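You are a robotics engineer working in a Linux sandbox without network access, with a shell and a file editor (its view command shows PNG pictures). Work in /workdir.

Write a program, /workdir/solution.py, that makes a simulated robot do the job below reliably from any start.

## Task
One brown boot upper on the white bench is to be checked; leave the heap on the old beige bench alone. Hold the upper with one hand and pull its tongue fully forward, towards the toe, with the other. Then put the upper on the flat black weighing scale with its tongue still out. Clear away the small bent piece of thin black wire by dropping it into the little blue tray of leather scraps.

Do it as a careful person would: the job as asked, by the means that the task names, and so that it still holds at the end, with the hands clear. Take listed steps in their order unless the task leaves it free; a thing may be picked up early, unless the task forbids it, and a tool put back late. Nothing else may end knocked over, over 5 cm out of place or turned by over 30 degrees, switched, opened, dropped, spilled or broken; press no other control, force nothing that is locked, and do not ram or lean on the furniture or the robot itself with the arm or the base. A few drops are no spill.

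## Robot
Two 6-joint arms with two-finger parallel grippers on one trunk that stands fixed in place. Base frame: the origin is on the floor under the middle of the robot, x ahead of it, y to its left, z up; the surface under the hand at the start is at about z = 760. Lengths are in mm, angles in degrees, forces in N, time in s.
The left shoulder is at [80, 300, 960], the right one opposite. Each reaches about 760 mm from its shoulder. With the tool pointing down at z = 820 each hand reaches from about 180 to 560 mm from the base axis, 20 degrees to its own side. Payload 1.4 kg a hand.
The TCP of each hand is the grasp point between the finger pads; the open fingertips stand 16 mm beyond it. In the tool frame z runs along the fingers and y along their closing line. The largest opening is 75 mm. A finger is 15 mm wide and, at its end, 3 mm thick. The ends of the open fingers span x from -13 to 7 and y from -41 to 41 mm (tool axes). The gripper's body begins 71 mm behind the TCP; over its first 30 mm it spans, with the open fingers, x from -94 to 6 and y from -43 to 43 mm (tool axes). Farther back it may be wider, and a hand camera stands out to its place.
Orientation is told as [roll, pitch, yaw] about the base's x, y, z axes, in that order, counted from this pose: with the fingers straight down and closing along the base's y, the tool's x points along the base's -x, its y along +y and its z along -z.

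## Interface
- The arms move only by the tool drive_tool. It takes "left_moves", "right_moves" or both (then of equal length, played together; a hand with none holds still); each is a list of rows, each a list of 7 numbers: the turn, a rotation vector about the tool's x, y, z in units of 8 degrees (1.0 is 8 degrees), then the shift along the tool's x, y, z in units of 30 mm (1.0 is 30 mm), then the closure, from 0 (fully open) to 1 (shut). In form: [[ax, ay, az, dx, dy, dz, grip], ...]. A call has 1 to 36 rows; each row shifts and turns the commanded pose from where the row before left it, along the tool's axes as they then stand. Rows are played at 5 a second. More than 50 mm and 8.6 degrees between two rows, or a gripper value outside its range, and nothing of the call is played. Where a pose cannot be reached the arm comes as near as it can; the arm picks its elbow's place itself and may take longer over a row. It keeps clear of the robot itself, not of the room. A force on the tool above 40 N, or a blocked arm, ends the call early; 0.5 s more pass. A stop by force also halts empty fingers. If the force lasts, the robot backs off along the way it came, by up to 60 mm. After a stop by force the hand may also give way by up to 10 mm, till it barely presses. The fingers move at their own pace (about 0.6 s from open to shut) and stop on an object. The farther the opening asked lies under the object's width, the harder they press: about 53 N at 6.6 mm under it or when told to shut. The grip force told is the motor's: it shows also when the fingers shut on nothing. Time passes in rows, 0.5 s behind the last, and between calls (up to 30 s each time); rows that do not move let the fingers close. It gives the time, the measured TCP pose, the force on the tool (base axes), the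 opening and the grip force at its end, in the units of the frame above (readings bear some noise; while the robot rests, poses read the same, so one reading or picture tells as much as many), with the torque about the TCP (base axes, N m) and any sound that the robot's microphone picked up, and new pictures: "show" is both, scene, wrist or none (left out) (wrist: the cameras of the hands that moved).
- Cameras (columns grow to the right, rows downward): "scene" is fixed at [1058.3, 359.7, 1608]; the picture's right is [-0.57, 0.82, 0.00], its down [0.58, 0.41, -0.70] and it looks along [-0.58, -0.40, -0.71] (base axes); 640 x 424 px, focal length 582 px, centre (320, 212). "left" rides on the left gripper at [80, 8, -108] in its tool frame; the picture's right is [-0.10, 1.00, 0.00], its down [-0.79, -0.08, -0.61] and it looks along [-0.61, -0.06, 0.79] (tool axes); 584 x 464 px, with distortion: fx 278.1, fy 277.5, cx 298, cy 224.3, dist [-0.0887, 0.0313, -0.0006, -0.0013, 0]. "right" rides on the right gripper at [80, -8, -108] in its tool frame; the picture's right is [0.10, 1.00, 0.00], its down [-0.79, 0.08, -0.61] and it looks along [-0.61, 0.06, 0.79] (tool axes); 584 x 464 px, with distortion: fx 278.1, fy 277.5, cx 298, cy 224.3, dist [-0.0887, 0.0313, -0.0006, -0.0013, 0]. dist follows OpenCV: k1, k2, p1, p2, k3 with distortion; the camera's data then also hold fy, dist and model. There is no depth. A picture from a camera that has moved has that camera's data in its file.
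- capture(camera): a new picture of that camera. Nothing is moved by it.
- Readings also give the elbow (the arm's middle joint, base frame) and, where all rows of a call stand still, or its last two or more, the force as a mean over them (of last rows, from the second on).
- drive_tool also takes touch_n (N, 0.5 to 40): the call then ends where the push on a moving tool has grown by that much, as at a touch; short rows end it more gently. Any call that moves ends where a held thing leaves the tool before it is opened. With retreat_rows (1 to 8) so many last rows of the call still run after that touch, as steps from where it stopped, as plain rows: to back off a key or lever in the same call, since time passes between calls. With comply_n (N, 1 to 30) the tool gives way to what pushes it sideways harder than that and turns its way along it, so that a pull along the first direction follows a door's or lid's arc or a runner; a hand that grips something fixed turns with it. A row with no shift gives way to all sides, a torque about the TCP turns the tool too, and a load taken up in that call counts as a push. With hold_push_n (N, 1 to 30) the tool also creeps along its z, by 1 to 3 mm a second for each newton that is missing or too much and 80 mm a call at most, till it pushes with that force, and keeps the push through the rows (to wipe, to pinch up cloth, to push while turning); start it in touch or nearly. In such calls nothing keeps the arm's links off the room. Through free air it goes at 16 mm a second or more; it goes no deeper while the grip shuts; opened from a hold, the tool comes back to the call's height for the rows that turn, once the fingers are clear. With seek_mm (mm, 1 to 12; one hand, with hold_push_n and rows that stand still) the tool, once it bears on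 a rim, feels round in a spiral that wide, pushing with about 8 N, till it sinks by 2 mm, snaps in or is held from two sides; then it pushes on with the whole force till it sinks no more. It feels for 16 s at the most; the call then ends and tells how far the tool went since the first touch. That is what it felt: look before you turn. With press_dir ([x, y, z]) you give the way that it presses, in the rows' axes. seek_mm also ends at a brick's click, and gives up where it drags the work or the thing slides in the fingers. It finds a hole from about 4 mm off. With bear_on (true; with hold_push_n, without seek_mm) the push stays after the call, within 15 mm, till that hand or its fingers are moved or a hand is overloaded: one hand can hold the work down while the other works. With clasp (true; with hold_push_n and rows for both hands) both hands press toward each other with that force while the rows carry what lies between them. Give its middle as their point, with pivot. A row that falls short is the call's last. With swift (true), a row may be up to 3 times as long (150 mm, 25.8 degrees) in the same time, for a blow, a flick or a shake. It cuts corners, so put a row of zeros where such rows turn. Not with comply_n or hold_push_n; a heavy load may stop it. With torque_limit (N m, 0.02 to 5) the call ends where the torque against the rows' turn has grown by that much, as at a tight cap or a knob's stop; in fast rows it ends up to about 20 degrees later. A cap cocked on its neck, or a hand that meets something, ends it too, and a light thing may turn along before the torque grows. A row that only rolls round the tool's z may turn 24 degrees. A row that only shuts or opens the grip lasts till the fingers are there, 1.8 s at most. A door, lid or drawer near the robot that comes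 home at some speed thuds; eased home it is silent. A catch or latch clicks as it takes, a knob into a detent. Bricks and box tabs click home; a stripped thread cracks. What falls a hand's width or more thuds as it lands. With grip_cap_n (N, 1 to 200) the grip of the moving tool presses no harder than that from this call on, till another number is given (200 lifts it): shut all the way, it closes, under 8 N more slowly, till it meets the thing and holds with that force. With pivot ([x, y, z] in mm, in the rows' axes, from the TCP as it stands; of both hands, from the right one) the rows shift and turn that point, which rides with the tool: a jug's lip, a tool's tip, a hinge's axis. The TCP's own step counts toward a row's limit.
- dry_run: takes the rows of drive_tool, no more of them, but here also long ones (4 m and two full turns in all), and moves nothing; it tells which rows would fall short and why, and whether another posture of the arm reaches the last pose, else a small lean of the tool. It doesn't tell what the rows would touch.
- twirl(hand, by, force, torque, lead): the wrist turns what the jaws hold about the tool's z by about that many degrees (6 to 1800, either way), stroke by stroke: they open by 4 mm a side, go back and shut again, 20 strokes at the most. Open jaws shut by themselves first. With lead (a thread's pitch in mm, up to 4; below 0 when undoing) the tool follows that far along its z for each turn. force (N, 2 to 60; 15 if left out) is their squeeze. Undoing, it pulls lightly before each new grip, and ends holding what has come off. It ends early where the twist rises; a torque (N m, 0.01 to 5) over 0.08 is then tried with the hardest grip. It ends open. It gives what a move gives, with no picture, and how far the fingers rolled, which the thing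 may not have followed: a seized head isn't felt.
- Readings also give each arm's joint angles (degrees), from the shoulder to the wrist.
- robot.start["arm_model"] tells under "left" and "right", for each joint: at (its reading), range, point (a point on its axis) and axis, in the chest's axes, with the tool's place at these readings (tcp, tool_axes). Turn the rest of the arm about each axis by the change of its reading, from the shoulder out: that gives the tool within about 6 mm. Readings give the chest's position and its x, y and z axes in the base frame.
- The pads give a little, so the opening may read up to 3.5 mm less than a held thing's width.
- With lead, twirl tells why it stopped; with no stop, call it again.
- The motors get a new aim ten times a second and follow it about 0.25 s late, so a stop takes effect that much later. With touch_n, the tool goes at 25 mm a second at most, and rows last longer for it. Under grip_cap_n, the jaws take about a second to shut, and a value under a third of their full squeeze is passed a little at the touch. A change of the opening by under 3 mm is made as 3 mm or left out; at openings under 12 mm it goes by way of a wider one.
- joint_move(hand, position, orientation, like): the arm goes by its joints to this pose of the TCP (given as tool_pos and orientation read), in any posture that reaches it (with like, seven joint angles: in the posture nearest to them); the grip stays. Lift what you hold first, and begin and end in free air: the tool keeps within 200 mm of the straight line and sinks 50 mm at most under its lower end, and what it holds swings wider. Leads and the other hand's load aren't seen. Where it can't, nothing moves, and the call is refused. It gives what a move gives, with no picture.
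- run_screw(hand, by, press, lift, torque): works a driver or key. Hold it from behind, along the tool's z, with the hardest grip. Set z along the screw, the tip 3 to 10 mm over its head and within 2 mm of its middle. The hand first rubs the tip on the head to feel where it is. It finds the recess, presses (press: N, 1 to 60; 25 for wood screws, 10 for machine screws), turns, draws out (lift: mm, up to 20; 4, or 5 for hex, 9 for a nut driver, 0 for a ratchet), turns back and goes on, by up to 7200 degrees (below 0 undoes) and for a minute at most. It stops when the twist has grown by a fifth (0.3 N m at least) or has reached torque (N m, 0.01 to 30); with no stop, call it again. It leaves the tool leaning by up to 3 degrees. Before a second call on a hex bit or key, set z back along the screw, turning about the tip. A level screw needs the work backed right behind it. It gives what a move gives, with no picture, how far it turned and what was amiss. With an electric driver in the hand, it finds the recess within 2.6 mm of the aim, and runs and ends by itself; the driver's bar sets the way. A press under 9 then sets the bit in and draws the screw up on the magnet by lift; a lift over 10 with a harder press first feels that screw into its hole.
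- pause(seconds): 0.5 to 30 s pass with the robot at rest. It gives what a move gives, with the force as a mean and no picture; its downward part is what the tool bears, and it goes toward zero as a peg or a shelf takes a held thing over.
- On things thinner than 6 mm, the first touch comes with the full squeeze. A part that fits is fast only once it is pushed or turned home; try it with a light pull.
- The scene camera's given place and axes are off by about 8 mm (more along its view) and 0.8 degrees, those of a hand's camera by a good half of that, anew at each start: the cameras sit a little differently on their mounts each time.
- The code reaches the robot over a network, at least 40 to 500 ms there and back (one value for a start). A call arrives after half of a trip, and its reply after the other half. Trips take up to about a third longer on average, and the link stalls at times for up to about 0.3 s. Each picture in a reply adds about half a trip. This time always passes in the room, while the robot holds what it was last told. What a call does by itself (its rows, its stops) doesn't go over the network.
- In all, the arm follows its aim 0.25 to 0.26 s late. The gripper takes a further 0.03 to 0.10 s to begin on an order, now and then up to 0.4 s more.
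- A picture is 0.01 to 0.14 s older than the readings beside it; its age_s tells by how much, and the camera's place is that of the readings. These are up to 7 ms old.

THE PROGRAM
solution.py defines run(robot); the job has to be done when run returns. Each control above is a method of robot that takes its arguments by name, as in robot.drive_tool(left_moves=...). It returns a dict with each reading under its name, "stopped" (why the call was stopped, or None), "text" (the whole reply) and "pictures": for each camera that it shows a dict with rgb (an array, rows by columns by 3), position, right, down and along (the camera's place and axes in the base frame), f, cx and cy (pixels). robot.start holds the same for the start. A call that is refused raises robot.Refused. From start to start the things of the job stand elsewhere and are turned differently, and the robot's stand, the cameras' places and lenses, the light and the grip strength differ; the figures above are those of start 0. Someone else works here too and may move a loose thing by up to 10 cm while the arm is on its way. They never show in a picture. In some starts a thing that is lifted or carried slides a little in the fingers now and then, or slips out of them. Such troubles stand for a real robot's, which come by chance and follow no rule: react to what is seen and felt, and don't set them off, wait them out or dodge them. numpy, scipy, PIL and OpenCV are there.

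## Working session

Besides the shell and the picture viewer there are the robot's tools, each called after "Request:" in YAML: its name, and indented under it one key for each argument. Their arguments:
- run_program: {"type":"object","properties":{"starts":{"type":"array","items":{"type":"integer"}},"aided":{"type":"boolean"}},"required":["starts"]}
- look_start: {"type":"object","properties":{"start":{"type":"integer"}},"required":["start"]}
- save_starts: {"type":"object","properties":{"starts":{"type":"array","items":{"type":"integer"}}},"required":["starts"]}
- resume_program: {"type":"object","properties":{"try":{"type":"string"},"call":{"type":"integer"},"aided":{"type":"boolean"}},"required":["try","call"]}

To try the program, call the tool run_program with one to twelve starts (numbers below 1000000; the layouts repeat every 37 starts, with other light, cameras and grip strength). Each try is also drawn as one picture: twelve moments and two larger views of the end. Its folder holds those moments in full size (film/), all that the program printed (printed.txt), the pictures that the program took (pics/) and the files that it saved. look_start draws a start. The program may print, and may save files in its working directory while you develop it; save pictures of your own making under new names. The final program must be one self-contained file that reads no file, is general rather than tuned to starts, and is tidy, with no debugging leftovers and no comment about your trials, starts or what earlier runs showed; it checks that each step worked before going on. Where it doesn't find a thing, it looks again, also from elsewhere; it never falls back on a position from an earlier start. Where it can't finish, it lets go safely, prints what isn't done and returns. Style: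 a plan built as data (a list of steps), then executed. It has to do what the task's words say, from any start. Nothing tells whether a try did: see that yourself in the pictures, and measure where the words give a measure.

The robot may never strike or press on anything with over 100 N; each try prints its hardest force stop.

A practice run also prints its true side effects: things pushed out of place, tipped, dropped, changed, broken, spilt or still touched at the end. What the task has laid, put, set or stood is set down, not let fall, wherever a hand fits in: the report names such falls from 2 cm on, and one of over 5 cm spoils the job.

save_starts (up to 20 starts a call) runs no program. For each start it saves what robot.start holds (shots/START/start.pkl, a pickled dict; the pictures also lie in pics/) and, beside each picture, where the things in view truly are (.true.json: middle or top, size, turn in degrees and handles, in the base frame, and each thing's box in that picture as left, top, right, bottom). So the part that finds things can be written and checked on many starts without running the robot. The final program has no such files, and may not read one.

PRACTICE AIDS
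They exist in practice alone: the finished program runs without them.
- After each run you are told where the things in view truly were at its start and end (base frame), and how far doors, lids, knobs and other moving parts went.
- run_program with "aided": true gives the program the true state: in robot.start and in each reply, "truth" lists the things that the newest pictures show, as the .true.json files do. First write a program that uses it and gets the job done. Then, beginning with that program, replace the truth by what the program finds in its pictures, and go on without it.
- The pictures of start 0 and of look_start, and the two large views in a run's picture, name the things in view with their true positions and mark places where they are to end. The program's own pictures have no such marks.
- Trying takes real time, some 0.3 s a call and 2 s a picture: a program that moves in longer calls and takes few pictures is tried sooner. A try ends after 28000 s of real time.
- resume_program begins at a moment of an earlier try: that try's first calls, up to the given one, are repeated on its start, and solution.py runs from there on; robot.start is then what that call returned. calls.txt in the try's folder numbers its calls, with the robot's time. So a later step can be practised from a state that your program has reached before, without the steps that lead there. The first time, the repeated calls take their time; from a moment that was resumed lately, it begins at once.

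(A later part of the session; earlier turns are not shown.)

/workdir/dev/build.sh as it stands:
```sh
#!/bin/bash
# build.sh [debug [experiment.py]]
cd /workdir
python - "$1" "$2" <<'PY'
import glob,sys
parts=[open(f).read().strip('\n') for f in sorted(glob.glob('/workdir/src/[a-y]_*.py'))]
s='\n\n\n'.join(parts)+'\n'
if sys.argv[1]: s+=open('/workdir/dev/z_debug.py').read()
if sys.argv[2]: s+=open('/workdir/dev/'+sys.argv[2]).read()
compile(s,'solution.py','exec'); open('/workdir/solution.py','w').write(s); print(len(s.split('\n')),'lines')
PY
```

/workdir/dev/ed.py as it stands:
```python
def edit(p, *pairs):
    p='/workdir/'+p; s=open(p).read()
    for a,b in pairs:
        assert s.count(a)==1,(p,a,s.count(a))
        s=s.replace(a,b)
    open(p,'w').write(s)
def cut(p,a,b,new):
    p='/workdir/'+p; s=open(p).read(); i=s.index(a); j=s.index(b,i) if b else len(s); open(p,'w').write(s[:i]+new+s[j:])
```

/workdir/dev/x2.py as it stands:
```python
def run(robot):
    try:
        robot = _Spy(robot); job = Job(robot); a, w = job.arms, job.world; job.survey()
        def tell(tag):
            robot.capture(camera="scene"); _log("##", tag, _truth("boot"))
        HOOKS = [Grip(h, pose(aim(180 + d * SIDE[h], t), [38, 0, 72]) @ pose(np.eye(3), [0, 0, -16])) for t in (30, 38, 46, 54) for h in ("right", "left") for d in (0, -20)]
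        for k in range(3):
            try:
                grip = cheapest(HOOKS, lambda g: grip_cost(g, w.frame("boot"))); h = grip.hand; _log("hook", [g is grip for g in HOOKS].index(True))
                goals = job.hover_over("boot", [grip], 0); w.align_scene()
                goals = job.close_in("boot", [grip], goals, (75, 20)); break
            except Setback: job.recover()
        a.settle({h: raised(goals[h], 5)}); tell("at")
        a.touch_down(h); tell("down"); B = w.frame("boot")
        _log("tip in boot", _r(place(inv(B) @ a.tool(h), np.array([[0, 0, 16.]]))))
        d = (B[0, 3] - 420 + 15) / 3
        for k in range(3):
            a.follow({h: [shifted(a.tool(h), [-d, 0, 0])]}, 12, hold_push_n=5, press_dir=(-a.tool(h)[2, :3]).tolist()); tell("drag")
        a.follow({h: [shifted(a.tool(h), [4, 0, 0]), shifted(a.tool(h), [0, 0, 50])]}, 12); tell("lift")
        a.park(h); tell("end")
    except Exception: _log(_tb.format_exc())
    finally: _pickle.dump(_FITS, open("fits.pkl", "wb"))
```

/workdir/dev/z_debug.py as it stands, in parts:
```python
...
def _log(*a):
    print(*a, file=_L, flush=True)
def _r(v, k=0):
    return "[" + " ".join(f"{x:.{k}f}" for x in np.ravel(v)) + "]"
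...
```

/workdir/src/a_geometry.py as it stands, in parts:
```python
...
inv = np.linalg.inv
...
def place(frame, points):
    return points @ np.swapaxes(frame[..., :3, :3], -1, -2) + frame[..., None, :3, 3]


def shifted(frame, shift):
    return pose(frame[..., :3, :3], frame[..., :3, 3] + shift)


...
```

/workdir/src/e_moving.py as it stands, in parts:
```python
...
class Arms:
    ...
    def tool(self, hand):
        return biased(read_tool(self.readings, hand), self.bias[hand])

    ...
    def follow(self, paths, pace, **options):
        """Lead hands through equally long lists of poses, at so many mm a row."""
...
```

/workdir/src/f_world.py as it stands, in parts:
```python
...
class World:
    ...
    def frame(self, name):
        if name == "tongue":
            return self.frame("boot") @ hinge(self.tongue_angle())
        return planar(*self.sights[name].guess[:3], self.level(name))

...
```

Request:
run_program:
  starts: [3,29,33,4]
  aided: true

```text
start 3: the program ran to its end; ended at 49 s after 32 calls; force stops 0; side effects: none; picture: runs/020_start3/film.png
truly, at the start (base frame, mm): boot upper middle [724.0, -94.0, 827.0], turned -175.0 degrees; boot tongue middle [721.0, -93.0, 869.0], turned to -0.0 degrees (shut 0.0, open 75.0); kitchen scale pan top [584.0, 160.0, 778.0], turned -90.0 degrees; bent wire tie middle [631.0, -216.0, 774.0], turned 141.0 degrees; scrap tray middle [782.0, -279.0, 777.0], turned 49.0 degrees; count key middle [610.0, 315.0, 816.0], slid to -0.0 (shut 0.0, open 6.0); zero key middle [610.0, 283.0, 816.0], slid to -0.0 (shut 0.0, open 6.0); kitchen scale tare button middle [480.0, 105.0, 779.0], slid to -0.0 (shut 0.0, open 2.0); kitchen scale middle [566.0, 160.0, 769.0], turned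 -90.0 degrees; strip of arrow stickers middle [313.0, -295.0, 764.0], its own corners [[298.0, -206.0, 760.0], [282.0, -380.0, 760.0], [325.0, -384.0, 771.0], [341.0, -210.0, 771.0]], 89% lying open
truly, at the end (base frame, mm): boot upper middle [435.0, -90.0, 827.0], turned -177.0 degrees; boot tongue middle [431.0, -89.0, 870.0], turned to 1.6 degrees (shut 0.0, open 75.0); kitchen scale pan top [584.0, 160.0, 778.0], turned -90.0 degrees; bent wire tie middle [631.0, -216.0, 774.0], turned 141.0 degrees; scrap tray middle [782.0, -279.0, 777.0], turned 49.0 degrees; strip of arrow stickers middle [313.0, -295.0, 764.0], its own corners [[298.0, -206.0, 760.0], [282.0, -380.0, 760.0], [325.0, -384.0, 771.0], [341.0, -210.0, 771.0]], 89% lying open; long white string middle [419.0, -436.0, 761.0]; kitchen scale tare button middle [480.0, 105.0, 779.0], slid to -0.0 (shut 0.0, open 2.0); count key middle [610.0, 315.0, 816.0], slid to -0.0 (shut 0.0, open 6.0); zero key middle [610.0, 283.0, 816.0], slid to -0.0 (shut 0.0, open 6.0); mobile phone middle [394.0, -641.0, 765.0], turned -88.0 degrees; kitchen scale middle [566.0, 160.0, 769.0], turned -90.0 degrees
truly, parts that move: boot tongue turns from 0 (shut) to 75 (open) degrees: -0 at the start, -0 to 1.7 on the way, 1.6 at the end; count key slides from 0 (shut) to 6 (open) mm: -0 at the start, -0 to -0 on the way, -0 at the end; zero key slides from 0 (shut) to 6 (open) mm: -0 at the start, -0 to -0 on the way, -0 at the end; kitchen scale tare button slides from 0 (shut) to 2 (open) mm: -0 at the start, -0 to -0 on the way, -0 at the end

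start 29: the program ran to its end; ended at 49 s after 32 calls; force stops 0; side effects: none; picture: runs/020_start29/film.png
truly, at the start (base frame, mm): boot upper middle [662.0, -55.0, 827.0], turned -176.0 degrees; boot tongue middle [659.0, -54.0, 869.0], turned to -0.0 degrees (shut 0.0, open 75.0); kitchen scale pan top [590.0, 160.0, 778.0], turned -90.0 degrees; bent wire tie middle [532.0, -214.0, 774.0], turned -52.0 degrees; scrap tray middle [702.0, -211.0, 777.0], turned 98.0 degrees; strip of arrow stickers middle [313.0, -295.0, 764.0], its own corners [[298.0, -206.0, 760.0], [282.0, -380.0, 760.0], [325.0, -384.0, 771.0], [341.0, -210.0, 771.0]], 89% lying open; kitchen scale tare button middle [486.0, 105.0, 779.0], slid to -0.0 (shut 0.0, open 2.0); count key middle [610.0, 315.0, 816.0], slid to -0.0 (shut 0.0, open 6.0); zero key middle [610.0, 283.0, 816.0], slid to -0.0 (shut 0.0, open 6.0); long white string middle [419.0, -436.0, 761.0]; kitchen scale middle [572.0, 160.0, 769.0], turned -90.0 degrees
truly, at the end (base frame, mm): boot upper middle [442.0, -53.0, 827.0], turned -177.0 degrees; boot tongue middle [437.0, -52.0, 871.0], turned to 3.2 degrees (shut 0.0, open 75.0); kitchen scale pan top [590.0, 160.0, 778.0], turned -90.0 degrees; bent wire tie middle [532.0, -214.0, 774.0], turned -52.0 degrees; scrap tray middle [702.0, -211.0, 777.0], turned 98.0 degrees; strip of arrow stickers middle [313.0, -295.0, 764.0], its own corners [[298.0, -206.0, 760.0], [282.0, -380.0, 760.0], [325.0, -384.0, 771.0], [341.0, -210.0, 771.0]], 89% lying open; long white string middle [419.0, -436.0, 761.0]; count key middle [610.0, 315.0, 816.0], slid to -0.0 (shut 0.0, open 6.0); zero key middle [610.0, 283.0, 816.0], slid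 to -0.0 (shut 0.0, open 6.0); kitchen scale tare button middle [486.0, 105.0, 779.0], slid to -0.0 (shut 0.0, open 2.0); mobile phone middle [394.0, -641.0, 765.0], turned -88.0 degrees; kitchen scale middle [572.0, 160.0, 769.0], turned -90.0 degrees
truly, parts that move: boot tongue turns from 0 (shut) to 75 (open) degrees: -0 at the start, -0 to 3.4 on the way, 3.2 at the end; kitchen scale tare button slides from 0 (shut) to 2 (open) mm: -0 at the start, -0 to -0 on the way, -0 at the end; count key slides from 0 (shut) to 6 (open) mm: -0 at the start, -0 to -0 on the way, -0 at the end; zero key slides from 0 (shut) to 6 (open) mm: -0 at the start, -0 to -0 on the way, -0 at the end

start 33: the program ran to its end; ended at 50 s after 32 calls; force stops 0; side effects: none; picture: runs/020_start33/film.png
truly, at the start (base frame, mm): boot upper middle [599.0, -33.0, 827.0], turned 165.0 degrees; boot tongue middle [597.0, -31.0, 869.0], turned to -0.0 degrees (shut 0.0, open 75.0); kitchen scale pan top [542.0, 210.0, 778.0], turned -90.0 degrees; bent wire tie middle [409.0, -184.0, 774.0], turned -85.0 degrees; scrap tray middle [681.0, -237.0, 777.0], turned 127.0 degrees; strip of arrow stickers middle [313.0, -245.0, 764.0], its own corners [[298.0, -156.0, 760.0], [282.0, -330.0, 760.0], [325.0, -334.0, 771.0], [341.0, -160.0, 771.0]], 89% lying open; kitchen scale tare button middle [438.0, 155.0, 779.0], slid to -0.0 (shut 0.0, open 2.0); kitchen scale middle [524.0, 210.0, 769.0], turned -90.0 degrees; long white string middle [419.0, -386.0, 761.0]
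truly, at the end (base frame, mm): boot upper middle [600.0, -33.0, 827.0], turned 165.0 degrees; boot tongue middle [597.0, -31.0, 869.0], turned to -0.0 degrees (shut 0.0, open 75.0); kitchen scale pan top [542.0, 210.0, 778.0], turned -90.0 degrees; bent wire tie middle [409.0, -184.0, 774.0], turned -85.0 degrees; scrap tray middle [681.0, -237.0, 777.0], turned 127.0 degrees; strip of arrow stickers middle [313.0, -245.0, 764.0], its own corners [[298.0, -156.0, 760.0], [282.0, -330.0, 760.0], [325.0, -334.0, 771.0], [341.0, -160.0, 771.0]], 89% lying open; long white string middle [419.0, -386.0, 761.0]; kitchen scale tare button middle [438.0, 155.0, 779.0], slid to -0.0 (shut 0.0, open 2.0); mobile phone middle [394.0, -591.0, 765.0], turned -88.0 degrees; kitchen scale middle [524.0, 210.0, 769.0], turned -90.0 degrees; zero key middle [610.0, 333.0, 816.0], slid to -0.0 (shut 0.0, open 6.0); count key middle [610.0, 365.0, 816.0], slid to -0.0 (shut 0.0, open 6.0); leather offcut middle [646.0, -252.0, 765.0], turned 135.0 degrees; boot upper middle [409.0, -777.0, 915.0], turned -50.0 degrees
truly, parts that move: boot tongue turns from 0 (shut) to 75 (open) degrees: -0 at the start, -0 to -0 on the way, -0 at the end; kitchen scale tare button slides from 0 (shut) to 2 (open) mm: -0 at the start, -0 to -0 on the way, -0 at the end; zero key slides from 0 (shut) to 6 (open) mm: -0 at the start, -0 to -0 on the way, -0 at the end; count key slides from 0 (shut) to 6 (open) mm: -0 at the start, -0 to -0 on the way, -0 at the end

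start 4: the program ran to its end; ended at 59 s after 35 calls; force stops 0; side effects: none; picture: runs/020_start4/film.png
truly, at the start (base frame, mm): boot upper middle [516.0, 48.0, 827.0], turned -171.0 degrees; boot tongue middle [513.0, 49.0, 869.0], turned to -0.0 degrees (shut 0.0, open 75.0); kitchen scale pan top [518.0, 305.0, 778.0], turned -90.0 degrees; bent wire tie middle [487.0, -98.0, 774.0], turned 162.0 degrees; scrap tray middle [710.0, -224.0, 777.0], turned 125.0 degrees; long white string middle [469.0, -336.0, 761.0]; strip of arrow stickers middle [363.0, -195.0, 764.0], its own corners [[348.0, -106.0, 760.0], [332.0, -280.0, 760.0], [375.0, -284.0, 771.0], [391.0, -109.0, 771.0]], 89% lying open; mobile phone middle [444.0, -540.0, 765.0], turned -88.0 degrees; leather offcut middle [675.0, -238.0, 765.0], turned 133.0 degrees; kitchen scale tare button middle [414.0, 250.0, 779.0], slid to -0.0 (shut 0.0, open 2.0); leather offcut middle [699.0, -230.0, 765.0], turned 116.0 degrees; leather offcut middle [714.0, -210.0, 765.0], turned 126.0 degrees; leather offcut middle [738.0, -203.0, 765.0], turned 124.0 degrees; kitchen scale middle [500.0, 305.0, 769.0], turned -90.0 degrees; white string scrap middle [791.0, -339.0, 762.0]; boot upper middle [459.0, -727.0, 915.0], turned -50.0 degrees
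truly, at the end (base frame, mm): boot upper middle [519.0, 50.0, 827.0], turned -171.0 degrees; boot tongue middle [516.0, 51.0, 869.0], turned to -0.0 degrees (shut 0.0, open 75.0); kitchen scale pan top [518.0, 305.0, 778.0], turned -90.0 degrees; bent wire tie middle [487.0, -98.0, 774.0], turned 162.0 degrees; scrap tray middle [710.0, -224.0, 777.0], turned 125.0 degrees; kitchen scale tare button middle [414.0, 250.0, 779.0], slid to -0.0 (shut 0.0, open 2.0); strip of arrow stickers middle [363.0, -195.0, 764.0], its own corners [[348.0, -106.0, 760.0], [332.0, -280.0, 760.0], [375.0, -284.0, 771.0], [391.0, -109.0, 771.0]], 89% lying open; long white string middle [469.0, -336.0, 761.0]; kitchen scale middle [500.0, 305.0, 769.0], turned -90.0 degrees; mobile phone middle [444.0, -540.0, 765.0], turned -88.0 degrees; boot upper middle [459.0, -727.0, 915.0], turned -50.0 degrees; zero key middle [660.0, 383.0, 816.0], slid to -0.0 (shut 0.0, open 6.0); count key middle [660.0, 415.0, 816.0], slid to -0.0 (shut 0.0, open 6.0)
truly, parts that move: boot tongue turns from 0 (shut) to 75 (open) degrees: -0 at the start, -0 to -0 on the way, -0 at the end; kitchen scale tare button slides from 0 (shut) to 2 (open) mm: -0 at the start, -0 to -0 on the way, -0 at the end; zero key slides from 0 (shut) to 6 (open) mm: -0 at the start, -0 to -0 on the way, -0 at the end; count key slides from 0 (shut) to 6 (open) mm: -0 at the start, -0 to -0 on the way, -0 at the end
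```

```bash
cd /workdir; for s in 3 29 33 4; do echo == $s; grep hook runs/020_start$s/log.txt; awk '/## at/{p=1} p' runs/020_start$s/log.txt | cut -c1-100 | head -15; tail -1 runs/020_start$s/log.txt; done
```

```text
== 3
hook 12
## at T[724 -94 -175 -0] z0 tilt0
   c19 t33 n8 r[680 -96 843][-2 -56 4] F[-8 -3 3] w0.0 m16 {'hold_push_n': 3}  
## down T[728 -93 -175 -0] z0 tilt0
tip in boot [34 -1 77]
   c21 t36 n9 r[590 -99 825][-1 -60 2] F[8 3 -1] w0.0 m48 {'hold_push_n': 5}  
## drag T[655 -94 -176 2] z-1 tilt1
   c23 t38 n9 r[494 -94 824][5 -63 -4] F[5 0 3] w0.0 m47 {'hold_push_n': 5}  
## drag T[560 -88 -176 2] z-1 tilt1
   c25 t41 n9 r[392 -88 823][16 -65 -15] F[6 0 4] w0.0 m27 {'hold_push_n': 5}  
## drag T[459 -78 -176 2] z-1 tilt1
   c27 t42 n6 r[368 -100 828][-1 -57 2] F[-0 -1 -2] w0.0 m28   
## lift T[435 -90 -177 2] z0 tilt0
   c29 t44 n13 r[326 -101 848][-3 -55 5] F[2 2 -1] w0.0 m26   
   c30 t48 n16 r[276 -341 1004][-2 -11 -0] F[1 1 -1] w0.0 m16   
   c31 t48 n1 r[279 -341 1010][-2 -11 0] F[-4 1 -4] w0.0 m15   
## end T[435 -90 -177 2] z0 tilt0
== 29
hook 8
## at T[662 -55 -176 -0] z0 tilt0
   c19 t32 n8 r[610 -52 852][4 -50 -3] F[-4 -2 4] w0.0 m24 {'hold_push_n': 3}  
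## down T[663 -55 -176 -0] z0 tilt0
tip in boot [38 -1 72]
   c21 t34 n8 r[549 -50 838][8 -54 -7] F[6 2 2] w0.0 m47 {'hold_push_n': 5}  
## drag T[617 -54 -178 3] z-1 tilt1
   c23 t36 n8 r[478 -43 837][13 -57 -12] F[8 3 2] w0.0 m55 {'hold_push_n': 5}  
## drag T[548 -47 -178 3] z-1 tilt1
   c25 t39 n8 r[400 -36 836][20 -59 -20] F[6 1 6] w0.0 m40 {'hold_push_n': 5}  
## drag T[474 -41 -178 3] z-1 tilt1
   c27 t41 n6 r[373 -49 838][5 -52 -5] F[1 0 -2] w0.0 m42   
## lift T[442 -53 -177 3] z0 tilt0
   c29 t44 n13 r[290 -49 980][3 -49 -2] F[1 -1 -2] w0.0 m47   
   c30 t48 n14 r[280 -339 1018][3 -15 -1] F[5 0 3] w0.0 m16   
   c31 t48 n1 r[277 -340 1018][3 -14 -1] F[-4 3 -5] w0.0 m15   
## end T[442 -53 -177 3] z0 tilt0
== 33
hook 5
## at T[600 -33 165 -0] z0 tilt0
   c19 t35 n8 r[565 -35 831][-4 -30 7] F[2 2 5] w0.0 m9 {'hold_push_n': 3}  
## down T[600 -33 165 -0] z0 tilt0
tip in boot [38 -1 79]
   c21 t37 n6 r[500 -39 805][-4 -30 7] F[4 3 -2] w0.0 m29 {'hold_push_n': 5}  
## drag T[600 -33 165 -0] z0 tilt0
   c23 t39 n6 r[422 -42 786][-5 -29 7] F[4 3 -0] w0.0 m48 {'hold_push_n': 5}  
## drag T[600 -33 165 -0] z0 tilt0
   c25 t41 n6 r[352 -43 768][-5 -29 8] F[3 4 -2] w0.0 m58 {'hold_push_n': 5}  
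## drag T[600 -33 165 -0] z0 tilt0
   c27 t42 n6 r[350 -44 815][-5 -29 7] F[1 -0 -3] w0.0 m61   
## lift T[600 -33 165 -0] z0 tilt0
   c29 t45 n11 r[282 -50 954][-5 -29 7] F[-0 -1 -3] w0.0 m36   
   c30 t49 n14 r[281 -338 993][-4 -4 0] F[-1 2 -1] w0.0 m13   
   c31 t50 n1 r[281 -340 991][-4 -3 1] F[-0 1 -0] w0.0 m13   
## end T[600 -33 165 -0] z0 tilt0
== 4
hook 0
## at T[517 49 -171 -0] z0 tilt0
   c22 t43 n8 r[467 53 856][4 -34 6] F[-5 -4 4] w0.0 m23 {'hold_push_n': 3}  
## down T[519 50 -171 -0] z0 tilt0
tip in boot [37 -1 74]
   c24 t44 n3 r[446 55 842][5 -36 5] F[6 5 0] w0.0 m31 {'hold_push_n': 5}  
## drag T[519 50 -171 -0] z0 tilt0
   c26 t46 n3 r[413 59 834][6 -36 4] F[7 7 1] w0.0 m38 {'hold_push_n': 5}  
## drag T[519 50 -171 -0] z0 tilt0
   c28 t48 n3 r[367 55 816][4 -34 6] F[3 4 -2] w0.0 m46 {'hold_push_n': 5}  
## drag T[519 50 -171 -0] z0 tilt0
   c30 t50 n6 r[366 54 864][4 -34 6] F[1 1 -4] w0.0 m42   
## lift T[519 50 -171 -0] z0 tilt0
   c32 t54 n9 r[310 47 983][4 -34 6] F[-1 -4 -3] w0.0 m33   
   c33 t58 n16 r[278 -339 1022][5 -14 -1] F[3 0 2] w0.0 m13   
   c34 t59 n1 r[280 -340 1019][4 -14 -1] F[1 -2 2] w0.0 m14   
## end T[519 50 -171 -0] z0 tilt0
```

```bash
cd /workdir/dev; python - <<'E'
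from ed import *
s=open('x2.py').read()
s=s.replace("for t in (30, 38, 46, 54)","for t in ((30,) if w.frame('boot')[0,3]>560 else (48,))")
i=s.index('        d = (B[0, 3]'); j=s.index('        a.follow({h: [shifted(a.tool(h), [4')
s=s[:i]+'''        T0 = _T["boot upper"]["centre"][:2]
        for k in range(12):
            a.follow({h: [shifted(a.tool(h), B[:3, 0] * 6)]}, 1.6, hold_push_n=5, press_dir=(-a.tool(h)[2, :3]).tolist()); tell("drag")
            _log("tip in boot", _r(place(inv(shifted(B, np.r_[np.subtract(_T["boot upper"]["centre"][:2], T0), 0])) @ a.tool(h), np.array([[0, 0, 16.]]))))
        _log(a.readings["text"], a.readings.keys())
'''+s[j:]
open('x3.py','w').write(s)
E
./build.sh debug x3.py
```

```text
1581 lines
```

Request:
run_program:
  starts: [33,4]
  aided: true

```text
start 33: the program ran to its end; ended at 49 s after 30 calls; force stops 0; side effects: none; picture: runs/021_start33/film.png
truly, at the start (base frame, mm): boot upper middle [599.0, -33.0, 827.0], turned 165.0 degrees; boot tongue middle [597.0, -31.0, 869.0], turned to -0.0 degrees (shut 0.0, open 75.0); kitchen scale pan top [542.0, 210.0, 778.0], turned -90.0 degrees; bent wire tie middle [409.0, -184.0, 774.0], turned -85.0 degrees; scrap tray middle [681.0, -237.0, 777.0], turned 127.0 degrees; strip of arrow stickers middle [313.0, -245.0, 764.0], its own corners [[298.0, -156.0, 760.0], [282.0, -330.0, 760.0], [325.0, -334.0, 771.0], [341.0, -160.0, 771.0]], 89% lying open; kitchen scale tare button middle [438.0, 155.0, 779.0], slid to -0.0 (shut 0.0, open 2.0); kitchen scale middle [524.0, 210.0, 769.0], turned -90.0 degrees; long white string middle [419.0, -386.0, 761.0]
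truly, at the end (base frame, mm): boot upper middle [615.0, -18.0, 827.0], turned 156.0 degrees; boot tongue middle [613.0, -16.0, 869.0], turned to -0.0 degrees (shut 0.0, open 75.0); kitchen scale pan top [542.0, 210.0, 778.0], turned -90.0 degrees; bent wire tie middle [409.0, -184.0, 774.0], turned -85.0 degrees; scrap tray middle [681.0, -237.0, 777.0], turned 127.0 degrees; strip of arrow stickers middle [313.0, -245.0, 764.0], its own corners [[298.0, -156.0, 760.0], [282.0, -330.0, 760.0], [325.0, -334.0, 771.0], [341.0, -160.0, 771.0]], 89% lying open; long white string middle [419.0, -386.0, 761.0]; kitchen scale tare button middle [438.0, 155.0, 779.0], slid to -0.0 (shut 0.0, open 2.0); mobile phone middle [394.0, -591.0, 765.0], turned -88.0 degrees; kitchen scale middle [524.0, 210.0, 769.0], turned -90.0 degrees; zero key middle [610.0, 333.0, 816.0], slid to -0.0 (shut 0.0, open 6.0); count key middle [610.0, 365.0, 816.0], slid to -0.0 (shut 0.0, open 6.0); boot upper middle [409.0, -777.0, 915.0], turned -50.0 degrees; leather offcut middle [646.0, -252.0, 765.0], turned 135.0 degrees
truly, parts that move: boot tongue turns from 0 (shut) to 75 (open) degrees: -0 at the start, -0 to -0 on the way, -0 at the end; kitchen scale tare button slides from 0 (shut) to 2 (open) mm: -0 at the start, -0 to -0 on the way, -0 at the end; zero key slides from 0 (shut) to 6 (open) mm: -0 at the start, -0 to -0 on the way, -0 at the end; count key slides from 0 (shut) to 6 (open) mm: -0 at the start, -0 to -0 on the way, -0 at the end

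start 4: the program ran to its end; ended at 74 s after 52 calls; force stops 0; side effects: none; picture: runs/021_start4/film.png
truly, at the start (base frame, mm): boot upper middle [516.0, 48.0, 827.0], turned -171.0 degrees; boot tongue middle [513.0, 49.0, 869.0], turned to -0.0 degrees (shut 0.0, open 75.0); kitchen scale pan top [518.0, 305.0, 778.0], turned -90.0 degrees; bent wire tie middle [487.0, -98.0, 774.0], turned 162.0 degrees; scrap tray middle [710.0, -224.0, 777.0], turned 125.0 degrees; long white string middle [469.0, -336.0, 761.0]; strip of arrow stickers middle [363.0, -195.0, 764.0], its own corners [[348.0, -106.0, 760.0], [332.0, -280.0, 760.0], [375.0, -284.0, 771.0], [391.0, -109.0, 771.0]], 89% lying open; mobile phone middle [444.0, -540.0, 765.0], turned -88.0 degrees; leather offcut middle [675.0, -238.0, 765.0], turned 133.0 degrees; kitchen scale tare button middle [414.0, 250.0, 779.0], slid to -0.0 (shut 0.0, open 2.0); leather offcut middle [699.0, -230.0, 765.0], turned 116.0 degrees; leather offcut middle [714.0, -210.0, 765.0], turned 126.0 degrees; leather offcut middle [738.0, -203.0, 765.0], turned 124.0 degrees; kitchen scale middle [500.0, 305.0, 769.0], turned -90.0 degrees; white string scrap middle [791.0, -339.0, 762.0]; boot upper middle [459.0, -727.0, 915.0], turned -50.0 degrees
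truly, at the end (base frame, mm): boot upper middle [485.0, 61.0, 827.0], turned -157.0 degrees; boot tongue middle [480.0, 61.0, 871.0], turned to 3.1 degrees (shut 0.0, open 75.0); kitchen scale pan top [518.0, 305.0, 778.0], turned -90.0 degrees; bent wire tie middle [487.0, -98.0, 774.0], turned 162.0 degrees; scrap tray middle [710.0, -224.0, 777.0], turned 125.0 degrees; kitchen scale tare button middle [414.0, 250.0, 779.0], slid to -0.0 (shut 0.0, open 2.0); strip of arrow stickers middle [363.0, -195.0, 764.0], its own corners [[348.0, -106.0, 760.0], [332.0, -280.0, 760.0], [375.0, -284.0, 771.0], [391.0, -109.0, 771.0]], 89% lying open; long white string middle [469.0, -336.0, 761.0]; kitchen scale middle [500.0, 305.0, 769.0], turned -90.0 degrees; mobile phone middle [444.0, -540.0, 765.0], turned -88.0 degrees; zero key middle [660.0, 383.0, 816.0], slid to -0.0 (shut 0.0, open 6.0); boot upper middle [459.0, -727.0, 915.0], turned -50.0 degrees; count key middle [660.0, 415.0, 816.0], slid to -0.0 (shut 0.0, open 6.0)
truly, parts that move: boot tongue turns from 0 (shut) to 75 (open) degrees: -0 at the start, -0 to 3.4 on the way, 3.1 at the end; kitchen scale tare button slides from 0 (shut) to 2 (open) mm: -0 at the start, -0 to -0 on the way, -0 at the end; zero key slides from 0 (shut) to 6 (open) mm: -0 at the start, -0 to -0 on the way, -0 at the end; count key slides from 0 (shut) to 6 (open) mm: -0 at the start, -0 to -0 on the way, -0 at the end
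```

```bash
cd /workdir; for s in 33 4; do echo == $s; awk '/## down/{p=1} p' runs/021_start$s/log.txt | grep -E '^ +c|^##|^tip' | cut -c1-66 | paste -s | sed 's/   c/\nc/g' | sed 's/\t/ /g' | cut -c1-150; done; grep -A22 '^time' runs/021_start4/log.txt | cut -c1-600
```

```text
== 33

== 4
## down T[519 50 -171 -0] z0 tilt0 tip in boot [34 -1 76] 
c23 t40 n4 r[465 55 859][9 -54 1] F[0 -1 6] w0.0 m46 {'hold_pus ## drag T[521 51 -171 -0] z0 tilt0 tip in boot [34 -3 77] 
c25 t42 n4 r[464 56 858][10 -55 0] F[-0 1 8] w0.0 m48 {'hold_pu ## drag T[521 51 -171 -0] z0 tilt0 tip in boot [35 -4 76] 
c27 t44 n4 r[462 57 858][11 -56 -1] F[2 3 6] w0.0 m49 {'hold_pu ## drag T[522 51 -171 -0] z0 tilt0 tip in boot [37 -5 77] 
c29 t46 n4 r[462 57 858][12 -57 -3] F[2 1 7] w0.0 m51 {'hold_pu ## drag T[522 51 -171 -0] z0 tilt0 tip in boot [38 -6 76] 
c31 t48 n4 r[447 54 842][11 -55 -2] F[-0 -2 4] w0.0 m53 {'hold_ ## drag T[522 51 -171 3] z0 tilt0 tip in boot [53 -5 60] 
c33 t50 n4 r[447 55 842][12 -56 -3] F[3 2 4] w0.0 m54 {'hold_pu ## drag T[522 51 -171 3] z0 tilt0 tip in boot [53 -6 60] 
c35 t52 n4 r[446 55 841][14 -57 -4] F[2 -0 6] w0.0 m56 {'hold_p ## drag T[522 51 -171 3] z0 tilt0 tip in boot [54 -6 60] 
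c37 t55 n4 r[445 56 841][15 -58 -6] F[4 1 5] w0.0 m55 {'hold_pu ## drag T[521 51 -171 3] z0 tilt0 tip in boot [53 -6 60] 
c39 t57 n4 r[443 56 840][17 -59 -9] F[3 0 6] w0.0 m54 {'hold_pu ## drag T[521 51 -171 3] z-1 tilt1 tip in boot [55 -7 60] 
c41 t59 n4 r[442 56 840][20 -60 -12] F[6 1 5] w0.0 m53 {'hold_p ## drag T[520 51 -171 3] z-1 tilt1 tip in boot [55 -7 60] 
c43 t61 n4 r[440 56 840][22 -60 -14] F[7 1 5] w0.0 m53 {'hold_p ## drag T[519 51 -171 3] z-1 tilt1 tip in boot [56 -7 60] 
c45 t63 n4 r[435 57 840][23 -61 -16] F[6 -0 4] w0.0 m52 {'hold_ ## drag T[515 51 -173 3] z-1 tilt1 tip in boot [56 -8 60] 
c47 t65 n6 r[414 51 843][11 -55 -2] F[2 -0 -1] w0.0 m55    ## lift T[485 61 -157 3] z-1 tilt0 
c49 t69 n13 r[323 38 974][6 -51 4] F[1 -1 -3] w0.0 m51    
c50 t73 n16 r[280 -339 1025][5 -14 -1] F[4 1 4] w0.0 m13    
c51 t74 n1 r[278 -340 1021][5 -13 -1] F[-1 0 -1] w0.0 m13    ## end T[485 61 -157 3] z0 tilt0
time: 62.6
left_tool_pos: [279.4, 341.1, 1011.4]
left_orientation: [-0.2, -10.3, 0.4]
left_wrist_force: [0.9, -0.6, -0.4]
left_ft_torque: [0.0, 0.04, 0.03]
left_width: 75.0
left_grip_force: 0.0
left_joint angles: [-10.1, -10.0, 0.0, 105.6, 74.3, 88.1, -9.6]
left_elbow: [33.9, 295.1, 1220.1]
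right_tool_pos: [435.4, 56.9, 839.7]
right_orientation: [23.4, -60.8, -15.5]
right_wrist_force: [6.2, -0.1, 4.5]
right_ft_torque: [-0.03, -0.08, 0.01]
right_width: 0.0
right_grip_force: 46.8
right_joint angles: [52.3, 35.3, 0.0, 114.7, -26.2, 126.3, 34.1]
right_elbow: [165.1, -163.9, 1176.0]
right joints allow a turn about the tool's z of: [80.0, -160.0]
chest position: [-0.2, -0.1, 960.1]
chest axes: [[1.0, 0.0, 0.0001], [0.0, 1.0, 0.0001], [-0.0001, -0.0001, 1.0]] dict_keys(['stopped', 'text', 'time', 'left_tool_pos', 'left_orientation', 'left_wrist_force', 'left_ft_torque', 'left_width', 'left_grip_force', 'left_joint angles', 'left_elbow', 'right_tool_pos', 'right_orientation', 'right_wrist_force', 'right_ft_torque', 'right_width', 'right_grip_force', 'right_joint angles', 'right_elbow', "right joints allow a turn about the tool's z of", 'chest position', 'chest axes', 'truth', 'pictures'])
   c47 t65 n6 r[414 51 843][11 -55 -2] F[2 -0 -1] w0.0 m55   
## lift T[485 61 -157 3] z-1 tilt0
   c49 t69 n13 r[323 38 974][6 -51 4] F[1 -1 -3] w0.0 m51   
```

```bash
cd /workdir; cut -c1-330 runs/021_start33/log.txt | tail -32
```

```text
   c8 t20 n16 r[492 -26 978][0 -30 5] F[-4 -4 -3] w74.9 m9   
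   c9 t21 n1 r[495 -25 975][0 -31 4] F[1 1 1] w74.9 m10   
   c10 t23 n3 r[496 -24 975][0 -31 4] F[-0 1 1] w0.0 m10 {'grip_cap_n': 200}  
  f5 boot/right q0.62 [594 -47 167 -3] b[25.6 4.0 -2.8]  T[599 -33 165 -0] z0 tilt0 [4 3 4]
  f6 boot/scene q0.77 [592 -30 165 -1] b[-4.0 0.0 -0.0]  T[599 -33 165 -0] z0 tilt0 
   c13 t26 n7 r[509 -42 890][-4 -27 9] F[-4 -1 2] w0.0 m15   
   c14 t27 n1 r[511 -44 883][-4 -26 9] F[2 3 2] w0.0 m15   
  f7 boot/right q0.62 [608 -47 166 -4] b[16.4 4.3 -7.4]  T[599 -33 165 -0] z0 tilt0 [4 3 4]
   c16 t29 n4 r[552 -39 841][-4 -21 8] F[8 4 0] w0.0 m1   
   c17 t30 n1 r[547 -44 830][-5 -20 8] F[9 7 -0] w0.0 m1   
   c18 t31 n2 r[561 -34 866][-2 -25 7] F[11 6 1] w0.0 m1   
   c19 t32 n2 r[553 -41 848][-4 -22 8] F[0 0 1] w0.0 m1   
  f8 boot/right q0.50 [591 -51 166 -6] b[53.6 7.6 -9.8]  T[599 -33 165 -0] z0 tilt0 [4 3 4]
   c21 t35 n3 r[550 -40 833][-6 -24 9] F[-6 -4 3] w0.0 m4   
   c22 t36 n2 r[526 -54 795][-9 -16 10] F[-12 -8 2] w0.0 m4   
   c23 t37 n2 r[526 -47 792][-7 -16 10] F[-1 -0 -2] w0.0 m4   
   c24 t38 n2 r[539 -40 807][-6 -20 9] F[-0 0 -2] w0.0 m4   
   c25 t39 n1 r[538 -42 810][-6 -20 9] F[9 4 -2] w0.0 m5   
  f9 boot/right q0.54 [627 -26 158 -6] b[9.4 5.2 -9.8]  T[615 -18 156 -0] z0 tilt0 [4 3 4]
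recover
   c27 t43 n12 r[480 -47 962][-7 -18 9] F[10 6 3] w0.0 m2   
   c28 t44 n16 r[472 -125 1022][-7 -18 7] F[-6 -3 -5] w0.0 m2   
   c29 t49 n20 r[281 -342 1005][-6 1 0] F[2 1 -0] w0.0 m7   
  f10 boot/scene q0.81 [609 -32 156 -1] b[-4.0 0.0 -0.0]  T[615 -18 156 -0] z0 tilt0 
  f11 tray/scene q0.77 [677 -251 127 0] b[-4.0 0.0 -0.0]  T[681 -237 777 127] 
  f12 wire/scene q0.99 [408 -200 -86 -2] b[-4.0 0.0 0.0]  T[409 -184 774 -85] 
Traceback (most recent call last):
  File "solution.py", line 1565, in run
    grip = cheapest(HOOKS, lambda g: grip_cost(g, w.frame("boot"))); h = grip.hand; _log("hook", [g is grip for g in HOOKS].index(True))
                                                                         ^^^^^^^^^
AttributeError: 'NoneType' object has no attribute 'hand'
```

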